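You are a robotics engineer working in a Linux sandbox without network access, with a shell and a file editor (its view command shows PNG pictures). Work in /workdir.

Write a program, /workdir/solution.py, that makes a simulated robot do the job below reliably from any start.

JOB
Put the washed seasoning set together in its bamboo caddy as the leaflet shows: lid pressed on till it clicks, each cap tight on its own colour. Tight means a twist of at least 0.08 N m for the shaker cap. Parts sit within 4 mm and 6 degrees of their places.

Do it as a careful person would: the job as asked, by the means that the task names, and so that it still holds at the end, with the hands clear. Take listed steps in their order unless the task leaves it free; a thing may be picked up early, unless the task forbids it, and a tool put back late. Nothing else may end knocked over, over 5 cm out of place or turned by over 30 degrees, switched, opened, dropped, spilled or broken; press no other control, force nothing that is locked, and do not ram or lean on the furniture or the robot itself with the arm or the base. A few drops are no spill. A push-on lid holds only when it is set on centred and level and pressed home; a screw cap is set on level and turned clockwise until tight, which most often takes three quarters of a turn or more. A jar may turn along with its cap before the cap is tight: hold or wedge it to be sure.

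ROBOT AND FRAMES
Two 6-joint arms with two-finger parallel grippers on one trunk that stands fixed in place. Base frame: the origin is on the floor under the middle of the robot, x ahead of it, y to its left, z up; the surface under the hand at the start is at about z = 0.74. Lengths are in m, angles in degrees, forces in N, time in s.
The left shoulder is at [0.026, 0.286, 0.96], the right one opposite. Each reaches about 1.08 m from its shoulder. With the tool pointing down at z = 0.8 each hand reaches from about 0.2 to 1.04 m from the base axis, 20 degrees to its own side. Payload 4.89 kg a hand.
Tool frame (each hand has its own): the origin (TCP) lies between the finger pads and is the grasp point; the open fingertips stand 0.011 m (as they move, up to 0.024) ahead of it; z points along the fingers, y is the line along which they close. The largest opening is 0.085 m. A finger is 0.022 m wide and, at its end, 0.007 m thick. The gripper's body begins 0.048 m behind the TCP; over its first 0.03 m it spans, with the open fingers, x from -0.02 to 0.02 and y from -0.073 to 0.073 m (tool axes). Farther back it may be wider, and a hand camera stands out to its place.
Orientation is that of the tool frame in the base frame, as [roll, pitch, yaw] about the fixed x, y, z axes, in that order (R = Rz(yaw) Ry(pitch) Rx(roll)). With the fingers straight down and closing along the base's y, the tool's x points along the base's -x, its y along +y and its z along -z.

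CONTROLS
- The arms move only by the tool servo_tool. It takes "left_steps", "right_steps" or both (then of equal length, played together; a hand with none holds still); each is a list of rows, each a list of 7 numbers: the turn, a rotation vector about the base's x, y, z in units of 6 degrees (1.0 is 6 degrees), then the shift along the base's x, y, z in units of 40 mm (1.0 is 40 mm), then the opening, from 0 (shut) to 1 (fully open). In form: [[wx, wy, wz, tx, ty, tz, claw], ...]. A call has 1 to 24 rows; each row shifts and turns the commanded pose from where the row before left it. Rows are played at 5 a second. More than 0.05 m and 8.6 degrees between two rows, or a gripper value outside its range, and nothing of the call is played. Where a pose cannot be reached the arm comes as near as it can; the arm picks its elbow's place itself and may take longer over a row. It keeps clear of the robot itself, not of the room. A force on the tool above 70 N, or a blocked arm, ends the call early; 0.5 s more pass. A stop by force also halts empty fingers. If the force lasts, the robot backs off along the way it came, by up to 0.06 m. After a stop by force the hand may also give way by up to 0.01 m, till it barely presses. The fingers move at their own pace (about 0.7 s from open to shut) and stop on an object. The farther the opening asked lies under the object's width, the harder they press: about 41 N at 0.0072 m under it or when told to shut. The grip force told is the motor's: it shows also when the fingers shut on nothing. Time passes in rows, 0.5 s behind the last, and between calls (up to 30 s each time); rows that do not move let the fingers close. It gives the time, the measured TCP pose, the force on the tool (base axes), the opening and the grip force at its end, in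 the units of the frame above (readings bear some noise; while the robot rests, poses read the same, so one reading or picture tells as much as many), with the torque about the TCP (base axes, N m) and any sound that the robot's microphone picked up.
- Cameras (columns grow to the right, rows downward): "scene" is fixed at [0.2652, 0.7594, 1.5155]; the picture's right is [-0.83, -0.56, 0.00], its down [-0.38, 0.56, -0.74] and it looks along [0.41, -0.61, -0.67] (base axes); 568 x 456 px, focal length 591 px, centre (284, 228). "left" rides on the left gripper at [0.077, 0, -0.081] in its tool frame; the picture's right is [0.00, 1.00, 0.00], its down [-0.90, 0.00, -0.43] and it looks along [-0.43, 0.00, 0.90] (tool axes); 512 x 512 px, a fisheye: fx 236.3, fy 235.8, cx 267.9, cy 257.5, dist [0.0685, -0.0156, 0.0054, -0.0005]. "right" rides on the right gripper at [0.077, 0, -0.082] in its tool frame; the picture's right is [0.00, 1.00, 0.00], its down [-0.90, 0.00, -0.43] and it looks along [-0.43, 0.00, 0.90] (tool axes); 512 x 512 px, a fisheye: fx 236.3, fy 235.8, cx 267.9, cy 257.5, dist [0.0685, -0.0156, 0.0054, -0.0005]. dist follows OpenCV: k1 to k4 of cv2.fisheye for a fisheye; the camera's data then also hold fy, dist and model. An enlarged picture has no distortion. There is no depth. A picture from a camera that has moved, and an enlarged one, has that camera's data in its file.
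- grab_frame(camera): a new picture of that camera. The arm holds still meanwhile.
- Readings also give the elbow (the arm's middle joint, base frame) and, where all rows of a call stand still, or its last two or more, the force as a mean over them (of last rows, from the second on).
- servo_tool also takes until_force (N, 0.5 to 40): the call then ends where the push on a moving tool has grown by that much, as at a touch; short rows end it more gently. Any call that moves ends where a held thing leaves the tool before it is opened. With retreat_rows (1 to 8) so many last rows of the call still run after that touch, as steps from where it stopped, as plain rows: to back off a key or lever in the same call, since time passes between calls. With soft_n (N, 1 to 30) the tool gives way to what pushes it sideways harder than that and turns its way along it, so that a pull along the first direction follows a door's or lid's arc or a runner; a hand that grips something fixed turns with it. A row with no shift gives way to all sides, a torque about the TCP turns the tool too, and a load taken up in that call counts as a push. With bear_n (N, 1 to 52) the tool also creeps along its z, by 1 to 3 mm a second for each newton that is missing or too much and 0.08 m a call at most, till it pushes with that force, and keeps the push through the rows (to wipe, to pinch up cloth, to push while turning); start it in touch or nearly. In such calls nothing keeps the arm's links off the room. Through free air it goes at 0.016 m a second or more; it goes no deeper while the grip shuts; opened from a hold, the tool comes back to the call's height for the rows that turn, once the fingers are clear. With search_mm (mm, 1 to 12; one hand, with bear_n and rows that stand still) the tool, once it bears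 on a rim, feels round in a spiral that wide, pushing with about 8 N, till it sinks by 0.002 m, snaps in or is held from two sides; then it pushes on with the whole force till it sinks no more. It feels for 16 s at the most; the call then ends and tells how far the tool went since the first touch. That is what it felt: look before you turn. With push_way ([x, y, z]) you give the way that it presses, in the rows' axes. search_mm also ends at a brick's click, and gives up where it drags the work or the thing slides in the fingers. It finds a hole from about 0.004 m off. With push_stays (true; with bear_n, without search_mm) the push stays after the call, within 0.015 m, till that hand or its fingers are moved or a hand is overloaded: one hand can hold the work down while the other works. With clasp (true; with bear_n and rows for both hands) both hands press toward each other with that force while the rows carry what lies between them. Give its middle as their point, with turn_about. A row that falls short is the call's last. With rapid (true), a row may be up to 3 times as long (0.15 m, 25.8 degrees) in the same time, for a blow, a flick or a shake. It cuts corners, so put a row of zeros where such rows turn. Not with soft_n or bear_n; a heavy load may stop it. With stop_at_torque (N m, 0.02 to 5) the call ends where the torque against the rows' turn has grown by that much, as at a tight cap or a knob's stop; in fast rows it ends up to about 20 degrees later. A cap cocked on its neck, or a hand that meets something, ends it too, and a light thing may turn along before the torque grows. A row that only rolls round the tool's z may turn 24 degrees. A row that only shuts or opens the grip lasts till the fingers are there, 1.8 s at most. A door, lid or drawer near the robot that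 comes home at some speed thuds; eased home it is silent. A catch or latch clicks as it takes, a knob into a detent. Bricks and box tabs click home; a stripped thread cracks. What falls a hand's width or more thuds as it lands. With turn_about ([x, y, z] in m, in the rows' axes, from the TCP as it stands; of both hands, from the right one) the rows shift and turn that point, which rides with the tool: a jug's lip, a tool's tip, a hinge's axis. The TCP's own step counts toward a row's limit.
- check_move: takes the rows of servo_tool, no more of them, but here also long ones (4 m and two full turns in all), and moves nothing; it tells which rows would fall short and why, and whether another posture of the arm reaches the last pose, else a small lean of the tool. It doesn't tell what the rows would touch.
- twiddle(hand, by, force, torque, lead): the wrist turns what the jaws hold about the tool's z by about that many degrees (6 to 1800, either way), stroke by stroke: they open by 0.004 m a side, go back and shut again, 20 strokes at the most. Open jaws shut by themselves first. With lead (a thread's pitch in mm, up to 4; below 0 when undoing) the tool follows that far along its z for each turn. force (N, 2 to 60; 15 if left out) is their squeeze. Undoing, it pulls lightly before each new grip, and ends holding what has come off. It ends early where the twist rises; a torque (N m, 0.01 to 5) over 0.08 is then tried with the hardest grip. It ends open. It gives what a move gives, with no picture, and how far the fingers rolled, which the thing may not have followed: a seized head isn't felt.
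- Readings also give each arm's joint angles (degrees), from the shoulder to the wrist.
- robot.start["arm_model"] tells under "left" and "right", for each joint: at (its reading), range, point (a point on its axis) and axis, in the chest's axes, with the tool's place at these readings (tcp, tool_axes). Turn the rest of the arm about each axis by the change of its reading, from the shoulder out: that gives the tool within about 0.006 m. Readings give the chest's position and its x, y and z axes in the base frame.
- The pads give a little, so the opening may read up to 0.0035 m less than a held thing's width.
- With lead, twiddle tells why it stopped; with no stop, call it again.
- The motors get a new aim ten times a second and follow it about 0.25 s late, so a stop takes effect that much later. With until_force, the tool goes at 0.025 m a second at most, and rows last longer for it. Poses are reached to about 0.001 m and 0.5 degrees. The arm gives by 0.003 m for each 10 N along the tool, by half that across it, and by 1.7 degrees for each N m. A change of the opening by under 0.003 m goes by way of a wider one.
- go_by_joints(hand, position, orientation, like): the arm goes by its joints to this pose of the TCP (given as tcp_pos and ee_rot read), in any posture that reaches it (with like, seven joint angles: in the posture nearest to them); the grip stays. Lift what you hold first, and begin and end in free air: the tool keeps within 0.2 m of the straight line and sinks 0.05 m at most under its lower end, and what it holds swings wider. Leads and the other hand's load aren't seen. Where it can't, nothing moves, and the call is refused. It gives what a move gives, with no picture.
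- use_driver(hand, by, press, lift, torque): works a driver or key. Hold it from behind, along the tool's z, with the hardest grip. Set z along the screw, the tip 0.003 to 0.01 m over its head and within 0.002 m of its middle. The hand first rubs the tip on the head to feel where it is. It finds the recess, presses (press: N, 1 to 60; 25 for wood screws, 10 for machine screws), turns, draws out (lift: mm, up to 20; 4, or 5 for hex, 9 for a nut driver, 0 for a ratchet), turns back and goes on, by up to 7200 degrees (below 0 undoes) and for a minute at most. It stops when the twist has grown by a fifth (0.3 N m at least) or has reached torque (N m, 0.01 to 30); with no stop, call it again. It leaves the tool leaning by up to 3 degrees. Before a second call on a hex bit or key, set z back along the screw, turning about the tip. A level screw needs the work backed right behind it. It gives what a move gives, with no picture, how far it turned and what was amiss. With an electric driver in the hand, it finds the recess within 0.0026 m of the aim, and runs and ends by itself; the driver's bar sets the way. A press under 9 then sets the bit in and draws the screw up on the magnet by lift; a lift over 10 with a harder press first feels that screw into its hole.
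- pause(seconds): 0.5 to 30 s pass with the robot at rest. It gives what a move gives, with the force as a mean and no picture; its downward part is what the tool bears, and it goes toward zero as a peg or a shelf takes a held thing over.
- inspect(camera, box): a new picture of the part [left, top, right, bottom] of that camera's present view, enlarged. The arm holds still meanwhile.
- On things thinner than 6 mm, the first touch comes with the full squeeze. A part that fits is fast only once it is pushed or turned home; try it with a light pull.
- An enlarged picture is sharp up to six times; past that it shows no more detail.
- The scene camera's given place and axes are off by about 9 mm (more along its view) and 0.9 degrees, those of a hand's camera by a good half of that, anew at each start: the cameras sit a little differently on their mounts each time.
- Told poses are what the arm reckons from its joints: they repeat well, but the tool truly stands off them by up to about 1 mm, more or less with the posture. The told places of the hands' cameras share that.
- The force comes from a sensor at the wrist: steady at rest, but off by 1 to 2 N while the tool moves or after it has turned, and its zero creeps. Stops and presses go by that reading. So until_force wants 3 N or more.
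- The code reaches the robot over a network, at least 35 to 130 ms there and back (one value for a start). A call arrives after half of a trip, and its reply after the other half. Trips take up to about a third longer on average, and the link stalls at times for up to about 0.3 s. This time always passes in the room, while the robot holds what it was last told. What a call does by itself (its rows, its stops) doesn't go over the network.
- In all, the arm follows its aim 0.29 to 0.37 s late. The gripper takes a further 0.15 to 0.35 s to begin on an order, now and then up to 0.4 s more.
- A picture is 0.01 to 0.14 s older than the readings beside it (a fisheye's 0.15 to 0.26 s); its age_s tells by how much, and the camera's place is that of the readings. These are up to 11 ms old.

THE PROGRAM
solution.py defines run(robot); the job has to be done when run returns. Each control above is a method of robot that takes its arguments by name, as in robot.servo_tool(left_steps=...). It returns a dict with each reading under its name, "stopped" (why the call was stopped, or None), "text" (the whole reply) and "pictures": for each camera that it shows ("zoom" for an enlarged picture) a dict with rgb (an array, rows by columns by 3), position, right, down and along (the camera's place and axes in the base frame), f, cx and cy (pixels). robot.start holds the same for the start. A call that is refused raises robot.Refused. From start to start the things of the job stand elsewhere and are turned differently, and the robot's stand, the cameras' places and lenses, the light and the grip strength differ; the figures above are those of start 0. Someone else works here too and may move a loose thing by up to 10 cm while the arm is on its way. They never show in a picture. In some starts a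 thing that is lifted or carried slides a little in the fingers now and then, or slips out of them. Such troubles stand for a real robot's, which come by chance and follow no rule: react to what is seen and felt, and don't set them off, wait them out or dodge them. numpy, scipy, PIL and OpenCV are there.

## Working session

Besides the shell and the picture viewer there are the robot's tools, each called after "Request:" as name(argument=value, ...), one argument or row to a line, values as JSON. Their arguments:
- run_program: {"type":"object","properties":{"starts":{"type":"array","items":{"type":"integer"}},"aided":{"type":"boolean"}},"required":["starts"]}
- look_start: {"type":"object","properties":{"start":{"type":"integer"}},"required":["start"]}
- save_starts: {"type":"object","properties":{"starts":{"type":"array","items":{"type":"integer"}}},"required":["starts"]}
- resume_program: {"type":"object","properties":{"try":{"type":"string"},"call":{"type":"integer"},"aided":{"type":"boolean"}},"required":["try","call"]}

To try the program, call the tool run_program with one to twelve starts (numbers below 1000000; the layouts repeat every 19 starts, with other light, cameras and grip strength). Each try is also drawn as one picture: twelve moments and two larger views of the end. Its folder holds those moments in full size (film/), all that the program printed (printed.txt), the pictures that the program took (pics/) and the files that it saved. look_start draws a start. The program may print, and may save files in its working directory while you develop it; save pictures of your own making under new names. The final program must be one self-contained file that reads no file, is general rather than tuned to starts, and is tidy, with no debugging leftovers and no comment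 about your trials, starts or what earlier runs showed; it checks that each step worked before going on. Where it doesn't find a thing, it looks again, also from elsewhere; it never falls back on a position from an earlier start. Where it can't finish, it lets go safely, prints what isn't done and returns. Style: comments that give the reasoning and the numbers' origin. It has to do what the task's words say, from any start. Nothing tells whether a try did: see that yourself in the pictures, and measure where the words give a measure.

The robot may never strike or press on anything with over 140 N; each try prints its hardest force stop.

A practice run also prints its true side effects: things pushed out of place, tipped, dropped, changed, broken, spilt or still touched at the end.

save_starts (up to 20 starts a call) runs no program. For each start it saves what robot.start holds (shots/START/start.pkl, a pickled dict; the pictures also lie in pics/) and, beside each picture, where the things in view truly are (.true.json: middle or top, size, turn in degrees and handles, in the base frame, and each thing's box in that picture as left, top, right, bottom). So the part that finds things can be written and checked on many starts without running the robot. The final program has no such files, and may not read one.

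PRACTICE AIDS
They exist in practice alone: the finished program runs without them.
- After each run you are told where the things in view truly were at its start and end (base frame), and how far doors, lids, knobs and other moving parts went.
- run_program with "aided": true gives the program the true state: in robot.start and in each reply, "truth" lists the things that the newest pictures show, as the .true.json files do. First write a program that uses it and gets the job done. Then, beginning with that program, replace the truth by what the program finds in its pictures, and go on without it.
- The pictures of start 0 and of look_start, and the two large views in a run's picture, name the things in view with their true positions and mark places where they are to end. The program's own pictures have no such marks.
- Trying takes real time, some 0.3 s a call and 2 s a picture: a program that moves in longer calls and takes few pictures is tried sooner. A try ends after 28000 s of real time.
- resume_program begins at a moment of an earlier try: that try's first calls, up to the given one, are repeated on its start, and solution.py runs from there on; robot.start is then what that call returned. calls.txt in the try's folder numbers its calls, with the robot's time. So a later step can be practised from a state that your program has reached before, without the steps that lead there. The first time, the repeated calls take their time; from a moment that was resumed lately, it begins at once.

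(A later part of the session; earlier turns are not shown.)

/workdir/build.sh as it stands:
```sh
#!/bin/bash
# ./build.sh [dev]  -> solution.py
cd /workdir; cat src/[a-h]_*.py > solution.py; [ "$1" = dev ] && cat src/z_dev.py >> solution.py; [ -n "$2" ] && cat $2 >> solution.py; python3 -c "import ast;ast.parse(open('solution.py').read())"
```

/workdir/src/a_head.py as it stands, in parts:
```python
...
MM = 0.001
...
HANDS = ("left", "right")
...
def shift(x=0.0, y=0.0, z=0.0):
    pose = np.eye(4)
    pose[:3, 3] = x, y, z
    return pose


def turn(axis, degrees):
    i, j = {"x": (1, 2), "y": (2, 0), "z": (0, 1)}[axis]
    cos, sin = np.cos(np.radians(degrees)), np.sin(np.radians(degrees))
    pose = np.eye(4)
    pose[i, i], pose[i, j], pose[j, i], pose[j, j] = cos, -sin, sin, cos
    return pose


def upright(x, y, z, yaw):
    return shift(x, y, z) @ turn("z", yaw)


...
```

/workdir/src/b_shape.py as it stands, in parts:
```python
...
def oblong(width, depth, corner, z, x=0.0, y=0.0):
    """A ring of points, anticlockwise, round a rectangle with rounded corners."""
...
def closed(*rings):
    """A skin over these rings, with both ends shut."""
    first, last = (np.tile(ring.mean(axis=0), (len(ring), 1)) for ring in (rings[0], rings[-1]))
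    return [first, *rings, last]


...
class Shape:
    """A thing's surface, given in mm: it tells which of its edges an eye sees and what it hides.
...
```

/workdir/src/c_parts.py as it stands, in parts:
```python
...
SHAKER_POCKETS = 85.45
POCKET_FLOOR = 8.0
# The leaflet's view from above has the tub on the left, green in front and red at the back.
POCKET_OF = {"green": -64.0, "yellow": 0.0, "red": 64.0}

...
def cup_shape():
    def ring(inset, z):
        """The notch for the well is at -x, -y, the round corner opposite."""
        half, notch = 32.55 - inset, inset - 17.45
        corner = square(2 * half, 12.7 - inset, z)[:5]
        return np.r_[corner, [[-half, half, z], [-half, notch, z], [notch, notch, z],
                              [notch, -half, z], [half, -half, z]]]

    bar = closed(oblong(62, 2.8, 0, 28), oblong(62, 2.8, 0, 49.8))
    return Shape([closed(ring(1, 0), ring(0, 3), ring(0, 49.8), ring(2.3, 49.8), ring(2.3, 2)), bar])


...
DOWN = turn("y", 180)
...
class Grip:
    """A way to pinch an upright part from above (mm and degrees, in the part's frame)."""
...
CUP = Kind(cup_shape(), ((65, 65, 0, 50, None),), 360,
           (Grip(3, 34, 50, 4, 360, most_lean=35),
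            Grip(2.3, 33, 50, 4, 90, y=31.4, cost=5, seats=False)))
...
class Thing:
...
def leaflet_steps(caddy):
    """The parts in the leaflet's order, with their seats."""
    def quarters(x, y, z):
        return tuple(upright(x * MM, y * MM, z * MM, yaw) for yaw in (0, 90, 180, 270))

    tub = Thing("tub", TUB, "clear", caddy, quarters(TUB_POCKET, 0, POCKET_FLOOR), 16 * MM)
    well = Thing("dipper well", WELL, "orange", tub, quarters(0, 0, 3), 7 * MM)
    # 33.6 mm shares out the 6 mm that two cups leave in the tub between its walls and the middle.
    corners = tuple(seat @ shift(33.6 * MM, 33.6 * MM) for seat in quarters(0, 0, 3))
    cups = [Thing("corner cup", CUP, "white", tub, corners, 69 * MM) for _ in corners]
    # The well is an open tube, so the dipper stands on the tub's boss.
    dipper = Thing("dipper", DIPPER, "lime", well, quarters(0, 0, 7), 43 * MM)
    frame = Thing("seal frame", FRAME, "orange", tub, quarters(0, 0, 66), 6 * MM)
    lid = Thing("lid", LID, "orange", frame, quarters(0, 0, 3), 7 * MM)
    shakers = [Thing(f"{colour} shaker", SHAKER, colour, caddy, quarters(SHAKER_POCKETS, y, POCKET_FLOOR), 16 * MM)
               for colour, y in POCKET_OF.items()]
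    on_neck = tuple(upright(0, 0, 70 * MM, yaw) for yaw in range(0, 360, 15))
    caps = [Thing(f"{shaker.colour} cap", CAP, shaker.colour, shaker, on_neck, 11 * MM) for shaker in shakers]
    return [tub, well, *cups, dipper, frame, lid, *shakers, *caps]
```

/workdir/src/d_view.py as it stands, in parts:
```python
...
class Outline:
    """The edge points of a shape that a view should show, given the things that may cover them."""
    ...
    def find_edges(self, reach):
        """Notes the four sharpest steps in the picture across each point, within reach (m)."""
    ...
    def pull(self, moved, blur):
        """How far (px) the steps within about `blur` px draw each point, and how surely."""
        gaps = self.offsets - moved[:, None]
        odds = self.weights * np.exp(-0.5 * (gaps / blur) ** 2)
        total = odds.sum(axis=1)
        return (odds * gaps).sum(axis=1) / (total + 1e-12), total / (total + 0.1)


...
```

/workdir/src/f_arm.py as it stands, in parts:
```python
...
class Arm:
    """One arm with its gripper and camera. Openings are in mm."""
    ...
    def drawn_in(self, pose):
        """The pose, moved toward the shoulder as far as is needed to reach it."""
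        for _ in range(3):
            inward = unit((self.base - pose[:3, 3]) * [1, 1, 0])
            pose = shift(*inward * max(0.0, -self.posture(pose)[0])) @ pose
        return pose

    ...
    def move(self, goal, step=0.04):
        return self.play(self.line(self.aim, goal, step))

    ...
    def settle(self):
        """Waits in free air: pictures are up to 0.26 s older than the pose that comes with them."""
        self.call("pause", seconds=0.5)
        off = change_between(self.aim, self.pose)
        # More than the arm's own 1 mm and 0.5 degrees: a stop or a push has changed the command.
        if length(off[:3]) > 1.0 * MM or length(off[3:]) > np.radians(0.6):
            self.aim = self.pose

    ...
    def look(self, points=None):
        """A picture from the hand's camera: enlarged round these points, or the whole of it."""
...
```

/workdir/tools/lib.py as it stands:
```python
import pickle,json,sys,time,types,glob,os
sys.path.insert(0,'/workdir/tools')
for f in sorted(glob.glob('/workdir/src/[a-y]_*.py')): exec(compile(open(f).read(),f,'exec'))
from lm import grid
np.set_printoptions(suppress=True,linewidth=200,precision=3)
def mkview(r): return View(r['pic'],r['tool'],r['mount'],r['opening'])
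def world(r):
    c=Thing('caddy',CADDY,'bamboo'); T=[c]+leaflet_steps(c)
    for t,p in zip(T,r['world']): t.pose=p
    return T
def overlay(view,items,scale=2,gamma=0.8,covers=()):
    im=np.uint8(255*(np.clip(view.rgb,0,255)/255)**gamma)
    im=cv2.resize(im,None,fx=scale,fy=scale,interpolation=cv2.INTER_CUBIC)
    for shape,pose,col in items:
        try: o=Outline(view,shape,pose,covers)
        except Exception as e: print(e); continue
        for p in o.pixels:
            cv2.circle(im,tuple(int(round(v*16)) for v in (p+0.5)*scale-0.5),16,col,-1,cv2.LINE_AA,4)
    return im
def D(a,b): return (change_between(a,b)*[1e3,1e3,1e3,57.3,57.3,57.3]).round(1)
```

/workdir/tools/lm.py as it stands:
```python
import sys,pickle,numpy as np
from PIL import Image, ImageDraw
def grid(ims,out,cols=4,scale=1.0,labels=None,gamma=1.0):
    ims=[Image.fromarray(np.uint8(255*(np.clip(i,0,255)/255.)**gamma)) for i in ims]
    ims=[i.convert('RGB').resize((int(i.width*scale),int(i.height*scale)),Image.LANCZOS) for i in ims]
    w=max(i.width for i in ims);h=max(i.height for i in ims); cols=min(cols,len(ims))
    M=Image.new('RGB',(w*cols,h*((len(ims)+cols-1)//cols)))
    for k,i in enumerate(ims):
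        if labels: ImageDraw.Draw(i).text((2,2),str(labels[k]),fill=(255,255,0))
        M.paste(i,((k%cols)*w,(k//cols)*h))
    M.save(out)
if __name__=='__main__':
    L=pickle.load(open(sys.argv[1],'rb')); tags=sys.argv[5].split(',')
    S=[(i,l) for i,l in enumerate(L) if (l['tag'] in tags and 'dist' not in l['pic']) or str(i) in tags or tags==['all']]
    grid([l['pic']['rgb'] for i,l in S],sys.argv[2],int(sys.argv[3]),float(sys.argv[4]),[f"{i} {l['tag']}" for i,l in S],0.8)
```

View /workdir/v/a.png

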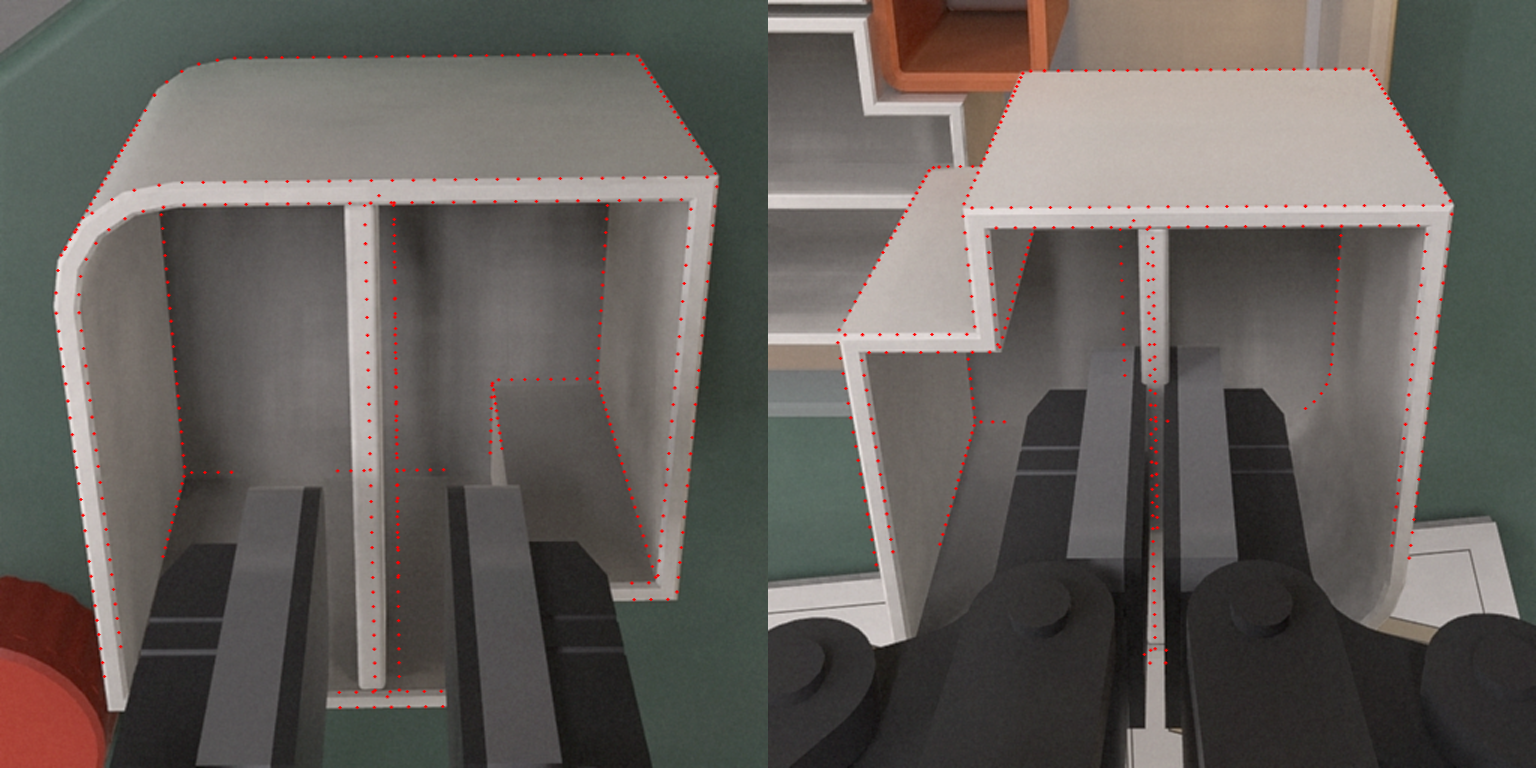

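```bash
cd /workdir && python3 - <<'EOF'
exec(open('/workdir/tools/lib.py').read())
V=pickle.load(open('/workdir/runs/008_start0/views.pkl','rb'))
res=[]
for y in (1.6,1.8,2,2.2,2.4):
  for w in (2.6,2.8,3,3.2):
    for z in (48,49,49.8):
      bar=Shape([closed(oblong(58,w,0,28,0,y),oblong(58,w,0,z,0,y))],spacing=1)
      tot=0
      for i in (16,20,24,28,19,23,27,31,17,21,25,29):
        r=V[i]; v=mkview(r); o=Outline(v,bar,r['pose']); o.find_edges(0.001)
        m=(o.points[:,2]>z*MM-1e-4)
        g,s=o.pull(np.zeros(len(o.points)),0.1*MM*o.scale); tot+=s[m].mean()
      res.append((round(tot,2),y,w,z))
print(sorted(res)[::-1][:8])
for run in ('004','005'):
    L=pickle.load(open(f'/workdir/runs/{run}_start0/log.pkl','rb'))
    print(run,[(i,l['tag'],'F' if 'dist' in l['pic'] else 'z') for i,l in enumerate(L)]); print(L[0].keys())
EOF
cat exp/e2.py | head -30
```

```text
[(np.float64(8.12), 1.8, 3, 48), (np.float64(7.84), 1.8, 3, 49), (np.float64(7.72), 1.8, 3, 49.8), (np.float64(7.59), 1.8, 3.2, 48), (np.float64(7.06), 1.8, 3.2, 49), (np.float64(7.04), 1.8, 2.8, 49.8), (np.float64(6.92), 1.8, 2.8, 49), (np.float64(6.84), 1.8, 2.8, 48)]
004 [(0, 'leaflet', 'F'), (1, 'leaflet', 'z'), (2, 'leaflet', 'z'), (3, 'leaflet', 'z'), (4, 'leaflet', 'z'), (5, 'leaflet', 'z'), (6, 'leaflet', 'z'), (7, 'leaflet', 'z'), (8, 'leaflet', 'z'), (9, 'leaflet', 'z'), (10, 'leaflet', 'z'), (11, 'leaflet', 'z'), (12, 'leaflet', 'z'), (13, 'leaflet', 'z')]
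dict_keys(['tag', 'hand', 'pic', 'st', 'truth', 'text'])
005 [(0, 'leaflet', 'F'), (1, 'leaflet', 'z'), (2, 'leaflet', 'z'), (3, 'bamboo caddy', 'z'), (4, 'bamboo caddy', 'z'), (5, 'bamboo caddy', 'z'), (6, 'bamboo caddy', 'z'), (7, 'bamboo caddy', 'F'), (8, 'seal frame', 'z'), (9, 'seal frame', 'z'), (10, 'seal frame', 'z'), (11, 'seal frame', 'z'), (12, 'seal frame', 'F'), (13, 'tub lid', 'z'), (14, 'tub lid', 'z'), (15, 'tub lid', 'z'), (16, 'tub lid', 'z'), (17, 'tub lid', 'F'), (18, 'clear tub', 'z'), (19, 'clear tub', 'z'), (20, 'clear tub', 'z'), (21, 'clear tub', 'z'), (22, 'clear tub', 'F'), (23, 'little dipper', 'z'), (24, 'little dipper', 'z'), (25, 'little dipper', 'z'), (26, 'little dipper', 'z'), (27, 'little dipper', 'F'), (28, 'dipper well', 'z'), (29, 'dipper well', 'z'), (30, 'dipper well', 'z'), (31, 'dipper well', 'z'), (32, 'dipper well', 'F'), (33, 'corner cup', 'z'), (34, 'corner cup', 'z'), (35, 'corner cup', 'z'), (36, 'corner cup', 'z'), (37, 'corner cup', 'F'), (38, 'shaker cap', 'z'), (39, 'shaker cap', 'z'), (40, 'shaker cap', 'z'), (41, 'shaker cap', 'z'), (42, 'shaker cap', 'F'), (43, 'peppercorn shaker', 'z'), (44, 'peppercorn shaker', 'z'), (45, 'peppercorn shaker', 'z'), (46, 'peppercorn shaker', 'z'), (47, 'peppercorn shaker', 'F'), (48, 'fingers', 'F'), (49, 'fingers', 'z'), (50, 'fingers', 'F'), (51, 'fingers', 'z'), (52, 'fingers', 'F'), (53, 'fingers', 'z'), (54, 'hand', 'z'), (55, 'hand', 'z'), (56, 'hand', 'z'), (57, 'hand', 'z'), (58, 'hand', 'z')]
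dict_keys(['tag', 'hand', 'pic', 'st', 'truth', 'text'])
def run(robot):
    x=X(robot)
    T=robot.start['truth']
    def f(n,i=0): return np.array([t for t in T if t['name']==n][i]['centre'])
    x.move('right',[0.5,-0.55,1.05],down(0))
    C=np.array([1.05,0.03,0.86])
    x.aim('left',[1.0,0.0,0.80],0.27,0,50,off=10)
    up=np.array([0.5,0,0.866])
    x.grab('left','leaflet')
    x.zoom('left',C-up*0.095+[0.01,-0.125,0],0.05,'leaflet');x.zoom('left',C-up*0.095+[0,0,0],0.05,'leaflet')
    x.move('left',[0.75,0.05,1.05],down(0))
    x.move('left',None,down(-100))
    yaws=[-135,-45,45,135]
    for n,d,rad in (('bamboo caddy',0.30,0.16),('seal frame',0.26,0.11),('tub lid',0.26,0.11),('clear tub',0.26,0.115),('little dipper',0.22,0.04),('dipper well',0.22,0.04),('corner cup',0.22,0.058),('shaker cap',0.23,0.04),('peppercorn shaker',0.22,0.045)):
        c=f(n,1 if n=='shaker cap' else 0)
        for y,t in zip(yaws,(15,25,0,40)):
            x.aim('left',c,d+(0.03 if t==40 else 0),y,t,off=max(25.5-t,8))
            x.zoom('left',c,rad,n)
        x.grab('left',n)
        yaws=yaws[::-1]
    x.move('left',[0.6,0.4,1.05],down(0))
    for w in (0.085,0.04,0.0):
        x.move('left',w=w,hold=3)
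        x.grab('left','fingers')
        x.zoom('left',x.pose('left')[0],0.06,'fingers')
    # side views of the left hand from the right hand's camera
    x.move('left',[0.6,0.15,1.0],down(0),w=0.085)
    x.aim('right',[0.6,0.15,1.07],0.40,90,85,off=10)
    x.zoom('right',[0.6,0.15,1.08],0.13,'hand')
    x.move('left',None,down(90))
```

```bash
cd /workdir && python3 - <<'EOF'
import re
s=open('src/c_parts.py').read()
s=s.replace("bar = closed(oblong(62, 2.8, 0, 28), oblong(62, 2.8, 0, 49.8))","bar = closed(oblong(62, 3, 0, 28, y=CUP_BAR), oblong(62, 3, 0, 48, y=CUP_BAR))")
s=s.replace("Grip(3, 34, 50, 4, 360, most_lean=35)","Grip(3, 32, 48, 4, 360, y=CUP_BAR, most_lean=35)")
s=s.replace("POCKET_FLOOR = 8.0\n","POCKET_FLOOR = 8.0\nCUP_BAR = 1.8            # a cup's cross bar lies this far off its middle\n")
s=s.replace('tub, quarters(0, 0, 3), 7 * MM)','tub, quarters(0, 0, 4), 6 * MM)').replace("for seat in quarters(0, 0, 3))","for seat in quarters(0, 0, 4))").replace("corners, 69 * MM","corners, 68 * MM").replace("quarters(0, 0, 7), 43 * MM","quarters(0, 0, 6), 44 * MM")
open('src/c_parts.py','w').write(s)
EOF
cat > exp/s1.py <<'EOF'
def run(robot):
    import pickle
    readings=dict(robot.start); arms=[Arm(robot,h,readings) for h in HANDS]; out=[]
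    def keep(arm,v,tag): out.append(dict(tag=tag,side=arm.side,pic=dict(v.lens),tool=v.tool,mount=v.mount,opening=v.opening))
    L,R=arms
    try:
        for arm,y in ((L,0.45),(R,-0.45),(R,-0.15),(R,None),(L,0.15)):
            if y is None: arm.move(shift(0.6,-0.5,1.05)@DOWN); continue
            tool=upright(0.78,y,1.05,-90*arm.sign)@DOWN@shift(-0.077)
            arm.move(arm.drawn_in(tool)); arm.settle(); keep(arm,arm.look(),'look')
        L.move(shift(0.78,0.05,1.05)@turn('y',-35)@DOWN); L.settle(); keep(L,L.look(),'leafw')
        keep(L,L.look(np.array([[1.0,-0.2,0.74],[1.0,0.3,0.74],[1.17,-0.2,1.0],[1.17,0.3,1.0]])),'leaf')
        keep(L,L.look(np.array([[0.97,-0.22,0.74],[1.1,0.1,0.74],[1.14,0.0,0.86]])),'leafz')
    except Exception as e: print('E',e)
    pickle.dump(out,open('views.pkl','wb'))
EOF
./build.sh x exp/s1.py
```

```text
(no output)
```

Request:
run_program(
  starts=[19,20,27,28,29,34,35,36],
)

```text
start 19: the program ran to its end; ended at 28 s after 18 calls; force stops 0; side effects: none; picture: runs/009_start19/film.png
truly, at the start (base frame, m): clear tub middle [0.802, 0.28, 0.776], turned 180.0 degrees; dipper well middle [0.622, -0.039, 0.763], turned 126.0 degrees; corner cup middle [0.564, -0.121, 0.765], turned 146.0 degrees; corner cup middle [0.642, -0.469, 0.765], turned -57.0 degrees; corner cup middle [0.73, -0.144, 0.765], turned 11.0 degrees; corner cup middle [0.951, -0.285, 0.765], turned -19.0 degrees; little dipper middle [0.611, 0.061, 0.77], turned 145.0 degrees; seal frame middle [0.627, 0.257, 0.745], turned -92.0 degrees; chilli shaker middle [0.632, -0.359, 0.78], turned 163.0 degrees; cumin shaker middle [0.761, -0.319, 0.78], turned 66.0 degrees; peppercorn shaker middle [0.684, -0.23,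 0.78], turned -66.0 degrees; tub lid middle [0.719, 0.482, 0.756], turned -5.0 degrees; shaker cap middle [0.586, -0.21, 0.748], turned 61.0 degrees; shaker cap middle [0.603, 0.119, 0.748], turned 46.0 degrees; shaker cap middle [0.825, -0.202, 0.748], turned 31.0 degrees; bamboo caddy middle [0.79, 0.047, 0.752], turned -90.0 degrees
truly, at the end (base frame, m): clear tub middle [0.802, 0.28, 0.776], turned 180.0 degrees; dipper well middle [0.622, -0.039, 0.763], turned 126.0 degrees; corner cup middle [0.564, -0.121, 0.765], turned 146.0 degrees; corner cup middle [0.642, -0.469, 0.765], turned -57.0 degrees; corner cup middle [0.73, -0.144, 0.765], turned 11.0 degrees; corner cup middle [0.951, -0.285, 0.765], turned -19.0 degrees; little dipper middle [0.611, 0.061, 0.77], turned 145.0 degrees; seal frame middle [0.627, 0.257, 0.745], turned -92.0 degrees; chilli shaker middle [0.632, -0.359, 0.78], turned 163.0 degrees; cumin shaker middle [0.761, -0.319, 0.78], turned 66.0 degrees; peppercorn shaker middle [0.684, -0.23, 0.78], turned -66.0 degrees; tub lid middle [0.719, 0.482, 0.756], turned -5.0 degrees; shaker cap middle [0.586, -0.21, 0.748], turned 61.0 degrees; shaker cap middle [0.603, 0.119, 0.748], turned 46.0 degrees; shaker cap middle [0.825, -0.202, 0.748], turned 31.0 degrees; bamboo caddy middle [0.79, 0.047, 0.752], turned -90.0 degrees

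start 20: the program ran to its end; ended at 28 s after 18 calls; force stops 0; side effects: none; picture: runs/009_start20/film.png
truly, at the start (base frame, m): clear tub middle [0.921, 0.353, 0.776], turned -94.0 degrees; dipper well middle [0.584, 0.167, 0.763], turned -106.0 degrees; corner cup middle [0.925, -0.094, 0.765], turned -70.0 degrees; corner cup middle [1.048, -0.206, 0.765], turned 155.0 degrees; corner cup middle [0.659, -0.27, 0.765], turned 137.0 degrees; corner cup middle [0.801, -0.179, 0.765], turned -109.0 degrees; little dipper middle [0.731, -0.069, 0.77], turned -88.0 degrees; seal frame middle [0.723, 0.334, 0.745], turned 83.0 degrees; chilli shaker middle [0.719, -0.411, 0.78], turned -102.0 degrees; cumin shaker middle [0.866, -0.304, 0.78], turned 119.0 degrees; peppercorn shaker middle [0.871, -0.397, 0.78], turned 109.0 degrees; tub lid middle [0.721, 0.521, 0.756], turned -77.0 degrees; shaker cap middle [0.636, -0.064, 0.748], turned 18.0 degrees; shaker cap middle [0.881, -0.221, 0.748], turned 5.0 degrees; shaker cap middle [0.67, 0.134, 0.748], turned -172.0 degrees; bamboo caddy middle [0.84, 0.097, 0.752], turned -90.0 degrees
truly, at the end (base frame, m): clear tub middle [0.921, 0.353, 0.776], turned -94.0 degrees; dipper well middle [0.584, 0.167, 0.763], turned -106.0 degrees; corner cup middle [0.925, -0.094, 0.765], turned -70.0 degrees; corner cup middle [1.048, -0.206, 0.765], turned 155.0 degrees; corner cup middle [0.659, -0.27, 0.765], turned 137.0 degrees; corner cup middle [0.801, -0.179, 0.765], turned -109.0 degrees; little dipper middle [0.731, -0.069, 0.77], turned -88.0 degrees; seal frame middle [0.723, 0.334, 0.745], turned 83.0 degrees; chilli shaker middle [0.719, -0.411, 0.78], turned -102.0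 degrees; cumin shaker middle [0.866, -0.304, 0.78], turned 119.0 degrees; peppercorn shaker middle [0.871, -0.397, 0.78], turned 109.0 degrees; tub lid middle [0.721, 0.521, 0.756], turned -77.0 degrees; shaker cap middle [0.636, -0.064, 0.748], turned 18.0 degrees; shaker cap middle [0.881, -0.221, 0.748], turned 5.0 degrees; shaker cap middle [0.67, 0.134, 0.748], turned -172.0 degrees; bamboo caddy middle [0.84, 0.097, 0.752], turned -90.0 degrees

start 27: the program ran to its end; ended at 28 s after 18 calls; force stops 0; side effects: none; picture: runs/009_start27/film.png
truly, at the start (base frame, m): clear tub middle [0.976, 0.323, 0.776], turned 137.0 degrees; dipper well middle [0.73, 0.067, 0.763], turned 51.0 degrees; corner cup middle [1.009, -0.256, 0.765], turned 39.0 degrees; corner cup middle [0.651, -0.148, 0.765], turned 91.0 degrees; corner cup middle [0.834, -0.129, 0.765], turned 101.0 degrees; corner cup middle [0.758, -0.293, 0.765], turned -65.0 degrees; little dipper middle [0.748, 0.01, 0.77], turned 140.0 degrees; seal frame middle [0.731, 0.314, 0.745], turned -102.0 degrees; chilli shaker middle [1.024, -0.426, 0.78], turned -43.0 degrees; cumin shaker middle [0.865, -0.331, 0.78], turned -94.0 degrees; peppercorn shaker middle [0.736, -0.39, 0.78], turned -21.0 degrees; tub lid middle [0.924, 0.584, 0.756], turned 75.0 degrees; shaker cap middle [0.931, -0.156, 0.748], turned -22.0 degrees; shaker cap middle [0.744, -0.133, 0.748], turned -2.0 degrees; shaker cap middle [0.671, -0.301, 0.748], turned -156.0 degrees; bamboo caddy middle [0.89, 0.047, 0.752], turned -90.0 degrees
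truly, at the end (base frame, m): clear tub middle [0.976, 0.323, 0.776], turned 137.0 degrees; dipper well middle [0.73, 0.067, 0.763], turned 51.0 degrees; corner cup middle [1.009, -0.256, 0.765], turned 39.0 degrees; corner cup middle [0.651, -0.148, 0.765], turned 91.0 degrees; corner cup middle [0.834, -0.129, 0.765], turned 101.0 degrees; corner cup middle [0.758, -0.293, 0.765], turned -65.0 degrees; little dipper middle [0.748, 0.01, 0.77], turned 140.0 degrees; seal frame middle [0.731, 0.314, 0.745], turned -102.0 degrees; chilli shaker middle [1.024, -0.426, 0.78], turned -43.0 degrees; cumin shaker middle [0.865, -0.331, 0.78], turned -94.0 degrees; peppercorn shaker middle [0.736, -0.39, 0.78], turned -21.0 degrees; tub lid middle [0.924, 0.584, 0.756], turned 75.0 degrees; shaker cap middle [0.931, -0.156, 0.748], turned -22.0 degrees; shaker cap middle [0.744, -0.133, 0.748], turned -2.0 degrees; shaker cap middle [0.671, -0.301, 0.748], turned -156.0 degrees; bamboo caddy middle [0.89, 0.047, 0.752], turned -90.0 degrees

start 28: the program ran to its end; ended at 26 s after 18 calls; force stops 0; side effects: none; picture: runs/009_start28/film.png
truly, at the start (base frame, m): clear tub middle [0.841, 0.277, 0.776], turned -69.0 degrees; dipper well middle [0.572, 0.036, 0.763], turned 152.0 degrees; corner cup middle [0.667, -0.328, 0.765], turned -125.0 degrees; corner cup middle [0.838, -0.134, 0.765], turned 51.0 degrees; corner cup middle [0.682, -0.171, 0.765], turned 11.0 degrees; corner cup middle [0.601, -0.05, 0.765], turned 178.0 degrees; little dipper middle [0.932, 0.04, 0.77], turned 89.0 degrees; seal frame middle [0.633, 0.267, 0.745], turned -89.0 degrees; chilli shaker middle [0.845, -0.286, 0.78], turned 41.0 degrees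; cumin shaker middle [0.953, -0.314, 0.78], turned 27.0 degrees; peppercorn shaker middle [0.732, -0.495, 0.78], turned 45.0 degrees; tub lid middle [0.677, 0.475, 0.756], turned 106.0 degrees; shaker cap middle [0.932, -0.187, 0.748], turned -161.0 degrees; shaker cap middle [0.563, -0.154, 0.748], turned 100.0 degrees; shaker cap middle [0.581, -0.226, 0.748], turned 67.0 degrees; bamboo caddy middle [0.79, 0.047, 0.752], turned -90.0 degrees
truly, at the end (base frame, m): clear tub middle [0.841, 0.277, 0.776], turned -69.0 degrees; dipper well middle [0.572, 0.036, 0.763], turned 152.0 degrees; corner cup middle [0.667, -0.328, 0.765], turned -125.0 degrees; corner cup middle [0.838, -0.134, 0.765], turned 51.0 degrees; corner cup middle [0.682, -0.171, 0.765], turned 11.0 degrees; corner cup middle [0.601, -0.05, 0.765], turned 178.0 degrees; little dipper middle [0.932, 0.04, 0.77], turned 89.0 degrees; seal frame middle [0.633, 0.267, 0.745], turned -89.0 degrees; chilli shaker middle [0.845, -0.286, 0.78], turned 41.0 degrees; cumin shaker middle [0.953, -0.314, 0.78], turned 27.0 degrees; peppercorn shaker middle [0.732, -0.495, 0.78], turned 45.0 degrees; tub lid middle [0.677, 0.475, 0.756], turned 106.0 degrees; shaker cap middle [0.932, -0.187, 0.748], turned -161.0 degrees; shaker cap middle [0.563, -0.154, 0.748], turned 100.0 degrees; shaker cap middle [0.581, -0.226, 0.748], turned 67.0 degrees; bamboo caddy middle [0.79, 0.047, 0.752], turned -90.0 degrees

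start 29: the program ran to its end; ended at 27 s after 18 calls; force stops 0; side effects: none; picture: runs/009_start29/film.png
truly, at the start (base frame, m): clear tub middle [0.864, 0.399, 0.776], turned -91.0 degrees; dipper well middle [0.931, 0.013, 0.763], turned 25.0 degrees; corner cup middle [0.931, -0.074, 0.765], turned -163.0 degrees; corner cup middle [0.752, -0.315, 0.765], turned -90.0 degrees; corner cup middle [0.806, -0.208, 0.765], turned -162.0 degrees; corner cup middle [0.687, -0.182, 0.765], turned 46.0 degrees; little dipper middle [0.653, 0.214, 0.77], turned -170.0 degrees; seal frame middle [0.687, 0.413, 0.745], turned 2.0 degrees; chilli shaker middle [0.562, -0.271, 0.78], turned 35.0 degrees; cumin shaker middle [0.568, -0.065, 0.78], turned -105.0 degrees; peppercorn shaker middle [0.616, 0.098, 0.78], turned -89.0 degrees; tub lid middle [0.659, 0.626, 0.756], turned -142.0 degrees; shaker cap middle [0.773, -0.093, 0.748], turned 42.0 degrees; shaker cap middle [0.933, -0.318, 0.748], turned 178.0 degrees; shaker cap middle [0.593, 0.184, 0.748], turned 18.0 degrees; bamboo caddy middle [0.79, 0.147, 0.752], turned -90.0 degrees
truly, at the end (base frame, m): clear tub middle [0.864, 0.399, 0.776], turned -91.0 degrees; dipper well middle [0.931, 0.013, 0.763], turned 25.0 degrees; corner cup middle [0.931, -0.074, 0.765], turned -163.0 degrees; corner cup middle [0.752, -0.315, 0.765], turned -90.0 degrees; corner cup middle [0.806, -0.208, 0.765], turned -162.0 degrees; corner cup middle [0.687, -0.182, 0.765], turned 46.0 degrees; little dipper middle [0.653, 0.214, 0.77], turned -170.0 degrees; seal frame middle [0.687, 0.413, 0.745], turned 2.0 degrees; chilli shaker middle [0.562, -0.271, 0.78], turned 35.0 degrees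; cumin shaker middle [0.568, -0.065, 0.78], turned -105.0 degrees; peppercorn shaker middle [0.616, 0.098, 0.78], turned -89.0 degrees; tub lid middle [0.659, 0.626, 0.756], turned -142.0 degrees; shaker cap middle [0.773, -0.093, 0.748], turned 42.0 degrees; shaker cap middle [0.933, -0.318, 0.748], turned 178.0 degrees; shaker cap middle [0.593, 0.184, 0.748], turned 18.0 degrees; bamboo caddy middle [0.79, 0.147, 0.752], turned -90.0 degrees

start 34: the program ran to its end; ended at 27 s after 18 calls; force stops 0; side effects: none; picture: runs/009_start34/film.png
truly, at the start (base frame, m): clear tub middle [0.915, 0.333, 0.776], turned -14.0 degrees; dipper well middle [0.725, 0.164, 0.763], turned -163.0 degrees; corner cup middle [0.804, -0.202, 0.765], turned -176.0 degrees; corner cup middle [0.734, 0.025, 0.765], turned -23.0 degrees; corner cup middle [0.733, -0.105, 0.765], turned 73.0 degrees; corner cup middle [0.765, -0.418, 0.765], turned 156.0 degrees; little dipper middle [1.043, -0.051, 0.77], turned -61.0 degrees; seal frame middle [0.72, 0.314, 0.745], turned -97.0 degrees; chilli shaker middle [1.003, -0.308, 0.78], turned -12.0 degrees; cumin shaker middle [0.919, -0.223, 0.78], turned 21.0 degrees; peppercorn shaker middle [0.675, -0.294, 0.78], turned 132.0 degrees; tub lid middle [0.796, 0.556, 0.756], turned 26.0 degrees; shaker cap middle [0.898, -0.069, 0.748], turned 118.0 degrees; shaker cap middle [0.717, -0.215, 0.748], turned -14.0 degrees; shaker cap middle [0.788, -0.301, 0.748], turned 43.0 degrees; bamboo caddy middle [0.89, 0.097, 0.752], turned -90.0 degrees
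truly, at the end (base frame, m): clear tub middle [0.915, 0.333, 0.776], turned -14.0 degrees; dipper well middle [0.725, 0.164, 0.763], turned -163.0 degrees; corner cup middle [0.804, -0.202, 0.765], turned -176.0 degrees; corner cup middle [0.734, 0.025, 0.765], turned -23.0 degrees; corner cup middle [0.733, -0.105, 0.765], turned 73.0 degrees; corner cup middle [0.765, -0.418, 0.765], turned 156.0 degrees; little dipper middle [1.043, -0.051, 0.77], turned -61.0 degrees; seal frame middle [0.72, 0.314, 0.745], turned -97.0 degrees; chilli shaker middle [1.003, -0.308, 0.78], turned -12.0 degrees; cumin shaker middle [0.919, -0.223, 0.78], turned 21.0 degrees; peppercorn shaker middle [0.675, -0.294, 0.78], turned 132.0 degrees; tub lid middle [0.796, 0.556, 0.756], turned 26.0 degrees; shaker cap middle [0.898, -0.069, 0.748], turned 118.0 degrees; shaker cap middle [0.717, -0.215, 0.748], turned -14.0 degrees; shaker cap middle [0.788, -0.301, 0.748], turned 43.0 degrees; bamboo caddy middle [0.89, 0.097, 0.752], turned -90.0 degrees

start 35: the program ran to its end; ended at 27 s after 18 calls; force stops 0; side effects: none; picture: runs/009_start35/film.png
truly, at the start (base frame, m): clear tub middle [0.884, 0.3, 0.776], turned 113.0 degrees; dipper well middle [0.612, -0.107, 0.763], turned -21.0 degrees; corner cup middle [0.967, -0.141, 0.765], turned -91.0 degrees; corner cup middle [0.901, -0.441, 0.765], turned 46.0 degrees; corner cup middle [0.866, -0.194, 0.765], turned 96.0 degrees; corner cup middle [0.925, -0.315, 0.765], turned -150.0 degrees; little dipper middle [0.753, -0.151, 0.77], turned -34.0 degrees; seal frame middle [0.655, 0.27, 0.745], turned -95.0 degrees; chilli shaker middle [0.789, -0.223, 0.78], turned -172.0 degrees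; cumin shaker middle [0.699, -0.117, 0.78], turned -96.0 degrees; peppercorn shaker middle [0.776, -0.312, 0.78], turned -163.0 degrees; tub lid middle [0.749, 0.499, 0.756], turned 22.0 degrees; shaker cap middle [0.646, -0.204, 0.748], turned -34.0 degrees; shaker cap middle [0.721, -0.239, 0.748], turned 116.0 degrees; shaker cap middle [0.621, 0.151, 0.748], turned -35.0 degrees; bamboo caddy middle [0.84, 0.047, 0.752], turned -90.0 degrees
truly, at the end (base frame, m): clear tub middle [0.884, 0.3, 0.776], turned 113.0 degrees; dipper well middle [0.612, -0.107, 0.763], turned -21.0 degrees; corner cup middle [0.967, -0.141, 0.765], turned -91.0 degrees; corner cup middle [0.901, -0.441, 0.765], turned 46.0 degrees; corner cup middle [0.866, -0.194, 0.765], turned 96.0 degrees; corner cup middle [0.925, -0.315, 0.765], turned -150.0 degrees; little dipper middle [0.753, -0.151, 0.77], turned -34.0 degrees; seal frame middle [0.655, 0.27, 0.745], turned -95.0 degrees; chilli shaker middle [0.789, -0.223, 0.78], turned -172.0 degrees; cumin shaker middle [0.699, -0.117, 0.78], turned -96.0 degrees; peppercorn shaker middle [0.776, -0.312, 0.78], turned -163.0 degrees; tub lid middle [0.749, 0.499, 0.756], turned 22.0 degrees; shaker cap middle [0.646, -0.204, 0.748], turned -34.0 degrees; shaker cap middle [0.721, -0.239, 0.748], turned 116.0 degrees; shaker cap middle [0.621, 0.151, 0.748], turned -35.0 degrees; bamboo caddy middle [0.84, 0.047, 0.752], turned -90.0 degrees

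start 36: the program ran to its end; ended at 27 s after 18 calls; force stops 0; side effects: none; picture: runs/009_start36/film.png
truly, at the start (base frame, m): clear tub middle [0.805, 0.296, 0.776], turned 79.0 degrees; dipper well middle [0.615, 0.124, 0.763], turned 105.0 degrees; corner cup middle [0.631, -0.022, 0.765], turned -83.0 degrees; corner cup middle [0.833, -0.348, 0.765], turned 116.0 degrees; corner cup middle [0.622, -0.117, 0.765], turned -165.0 degrees; corner cup middle [0.561, -0.284, 0.765], turned 17.0 degrees; little dipper middle [0.932, 0.125, 0.77], turned 165.0 degrees; seal frame middle [0.619, 0.293, 0.745], turned -79.0 degrees; chilli shaker middle [0.716, -0.403, 0.78], turned -68.0 degrees; cumin shaker middle [0.742, -0.224, 0.78], turned -122.0 degrees; peppercorn shaker middle [0.839, -0.229, 0.78], turned -89.0 degrees; tub lid middle [0.772, 0.493, 0.756], turned -146.0 degrees; shaker cap middle [0.721, -0.327, 0.748], turned -109.0 degrees; shaker cap middle [0.633, 0.055, 0.748], turned -84.0 degrees; shaker cap middle [0.537, -0.121, 0.748], turned -128.0 degrees; bamboo caddy middle [0.79, 0.047, 0.752], turned -90.0 degrees
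truly, at the end (base frame, m): clear tub middle [0.805, 0.296, 0.776], turned 79.0 degrees; dipper well middle [0.615, 0.124, 0.763], turned 105.0 degrees; corner cup middle [0.631, -0.022, 0.765], turned -83.0 degrees; corner cup middle [0.833, -0.348, 0.765], turned 116.0 degrees; corner cup middle [0.622, -0.117, 0.765], turned -165.0 degrees; corner cup middle [0.561, -0.284, 0.765], turned 17.0 degrees; little dipper middle [0.932, 0.125, 0.77], turned 165.0 degrees; seal frame middle [0.619, 0.293, 0.745], turned -79.0 degrees; chilli shaker middle [0.716, -0.403, 0.78], turned -68.0 degrees; cumin shaker middle [0.742, -0.224, 0.78], turned -122.0 degrees; peppercorn shaker middle [0.839, -0.229, 0.78], turned -89.0 degrees; tub lid middle [0.772, 0.493, 0.756], turned -146.0 degrees; shaker cap middle [0.721, -0.327, 0.748], turned -109.0 degrees; shaker cap middle [0.633, 0.055, 0.748], turned -84.0 degrees; shaker cap middle [0.537, -0.121, 0.748], turned -128.0 degrees; bamboo caddy middle [0.79, 0.047, 0.752], turned -90.0 degrees
```

```bash
cd /workdir; ls -lt --time-style=full-iso runs/*/views.pkl | head -10
```

```text
-rw-r--r-- 1 agent agent  5509882 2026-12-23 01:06:04.981330774 +0000 runs/009_start19/views.pkl
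-rw-r--r-- 1 agent agent  5509882 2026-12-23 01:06:04.378239638 +0000 runs/009_start35/views.pkl
-rw-r--r-- 1 agent agent  5509882 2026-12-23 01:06:03.721878548 +0000 runs/009_start29/views.pkl
-rw-r--r-- 1 agent agent  5509882 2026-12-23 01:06:03.145492299 +0000 runs/009_start28/views.pkl
-rw-r--r-- 1 agent agent  5509882 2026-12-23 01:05:32.018238091 +0000 runs/009_start27/views.pkl
-rw-r--r-- 1 agent agent  5509882 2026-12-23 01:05:31.974238089 +0000 runs/009_start20/views.pkl
-rw-r--r-- 1 agent agent  5509882 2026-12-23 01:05:31.854238083 +0000 runs/009_start36/views.pkl
-rw-r--r-- 1 agent agent  5509882 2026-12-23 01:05:30.806238033 +0000 runs/009_start34/views.pkl
-rw-r--r-- 1 agent agent 53543812 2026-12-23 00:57:43.698215702 +0000 runs/008_start0/views.pkl
```

```bash
cd /workdir && python3 - <<'EOF'
exec(open('/workdir/tools/lib.py').read())
ims=[];lz=[]
for s in (19,20,27,28,29,34,35,36):
    V=pickle.load(open(f'/workdir/runs/009_start{s}/views.pkl','rb'))
    lz.append(V[6]['pic']['rgb'])
    if s==34: ims=[r['pic']['rgb'] for r in V[:6]]; print([r['tool'][:3,3].round(2) for r in V])
grid(ims,'v/a.png',3); grid(lz,'v/b.png',4,0.75)
EOF
```

```text
[array([0.78, 0.37, 1.05]), array([ 0.78, -0.37,  1.05]), array([ 0.78, -0.07,  1.05]), array([0.78, 0.07, 1.05]), array([0.78, 0.05, 1.05]), array([0.78, 0.05, 1.05]), array([0.78, 0.05, 1.05])]
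```

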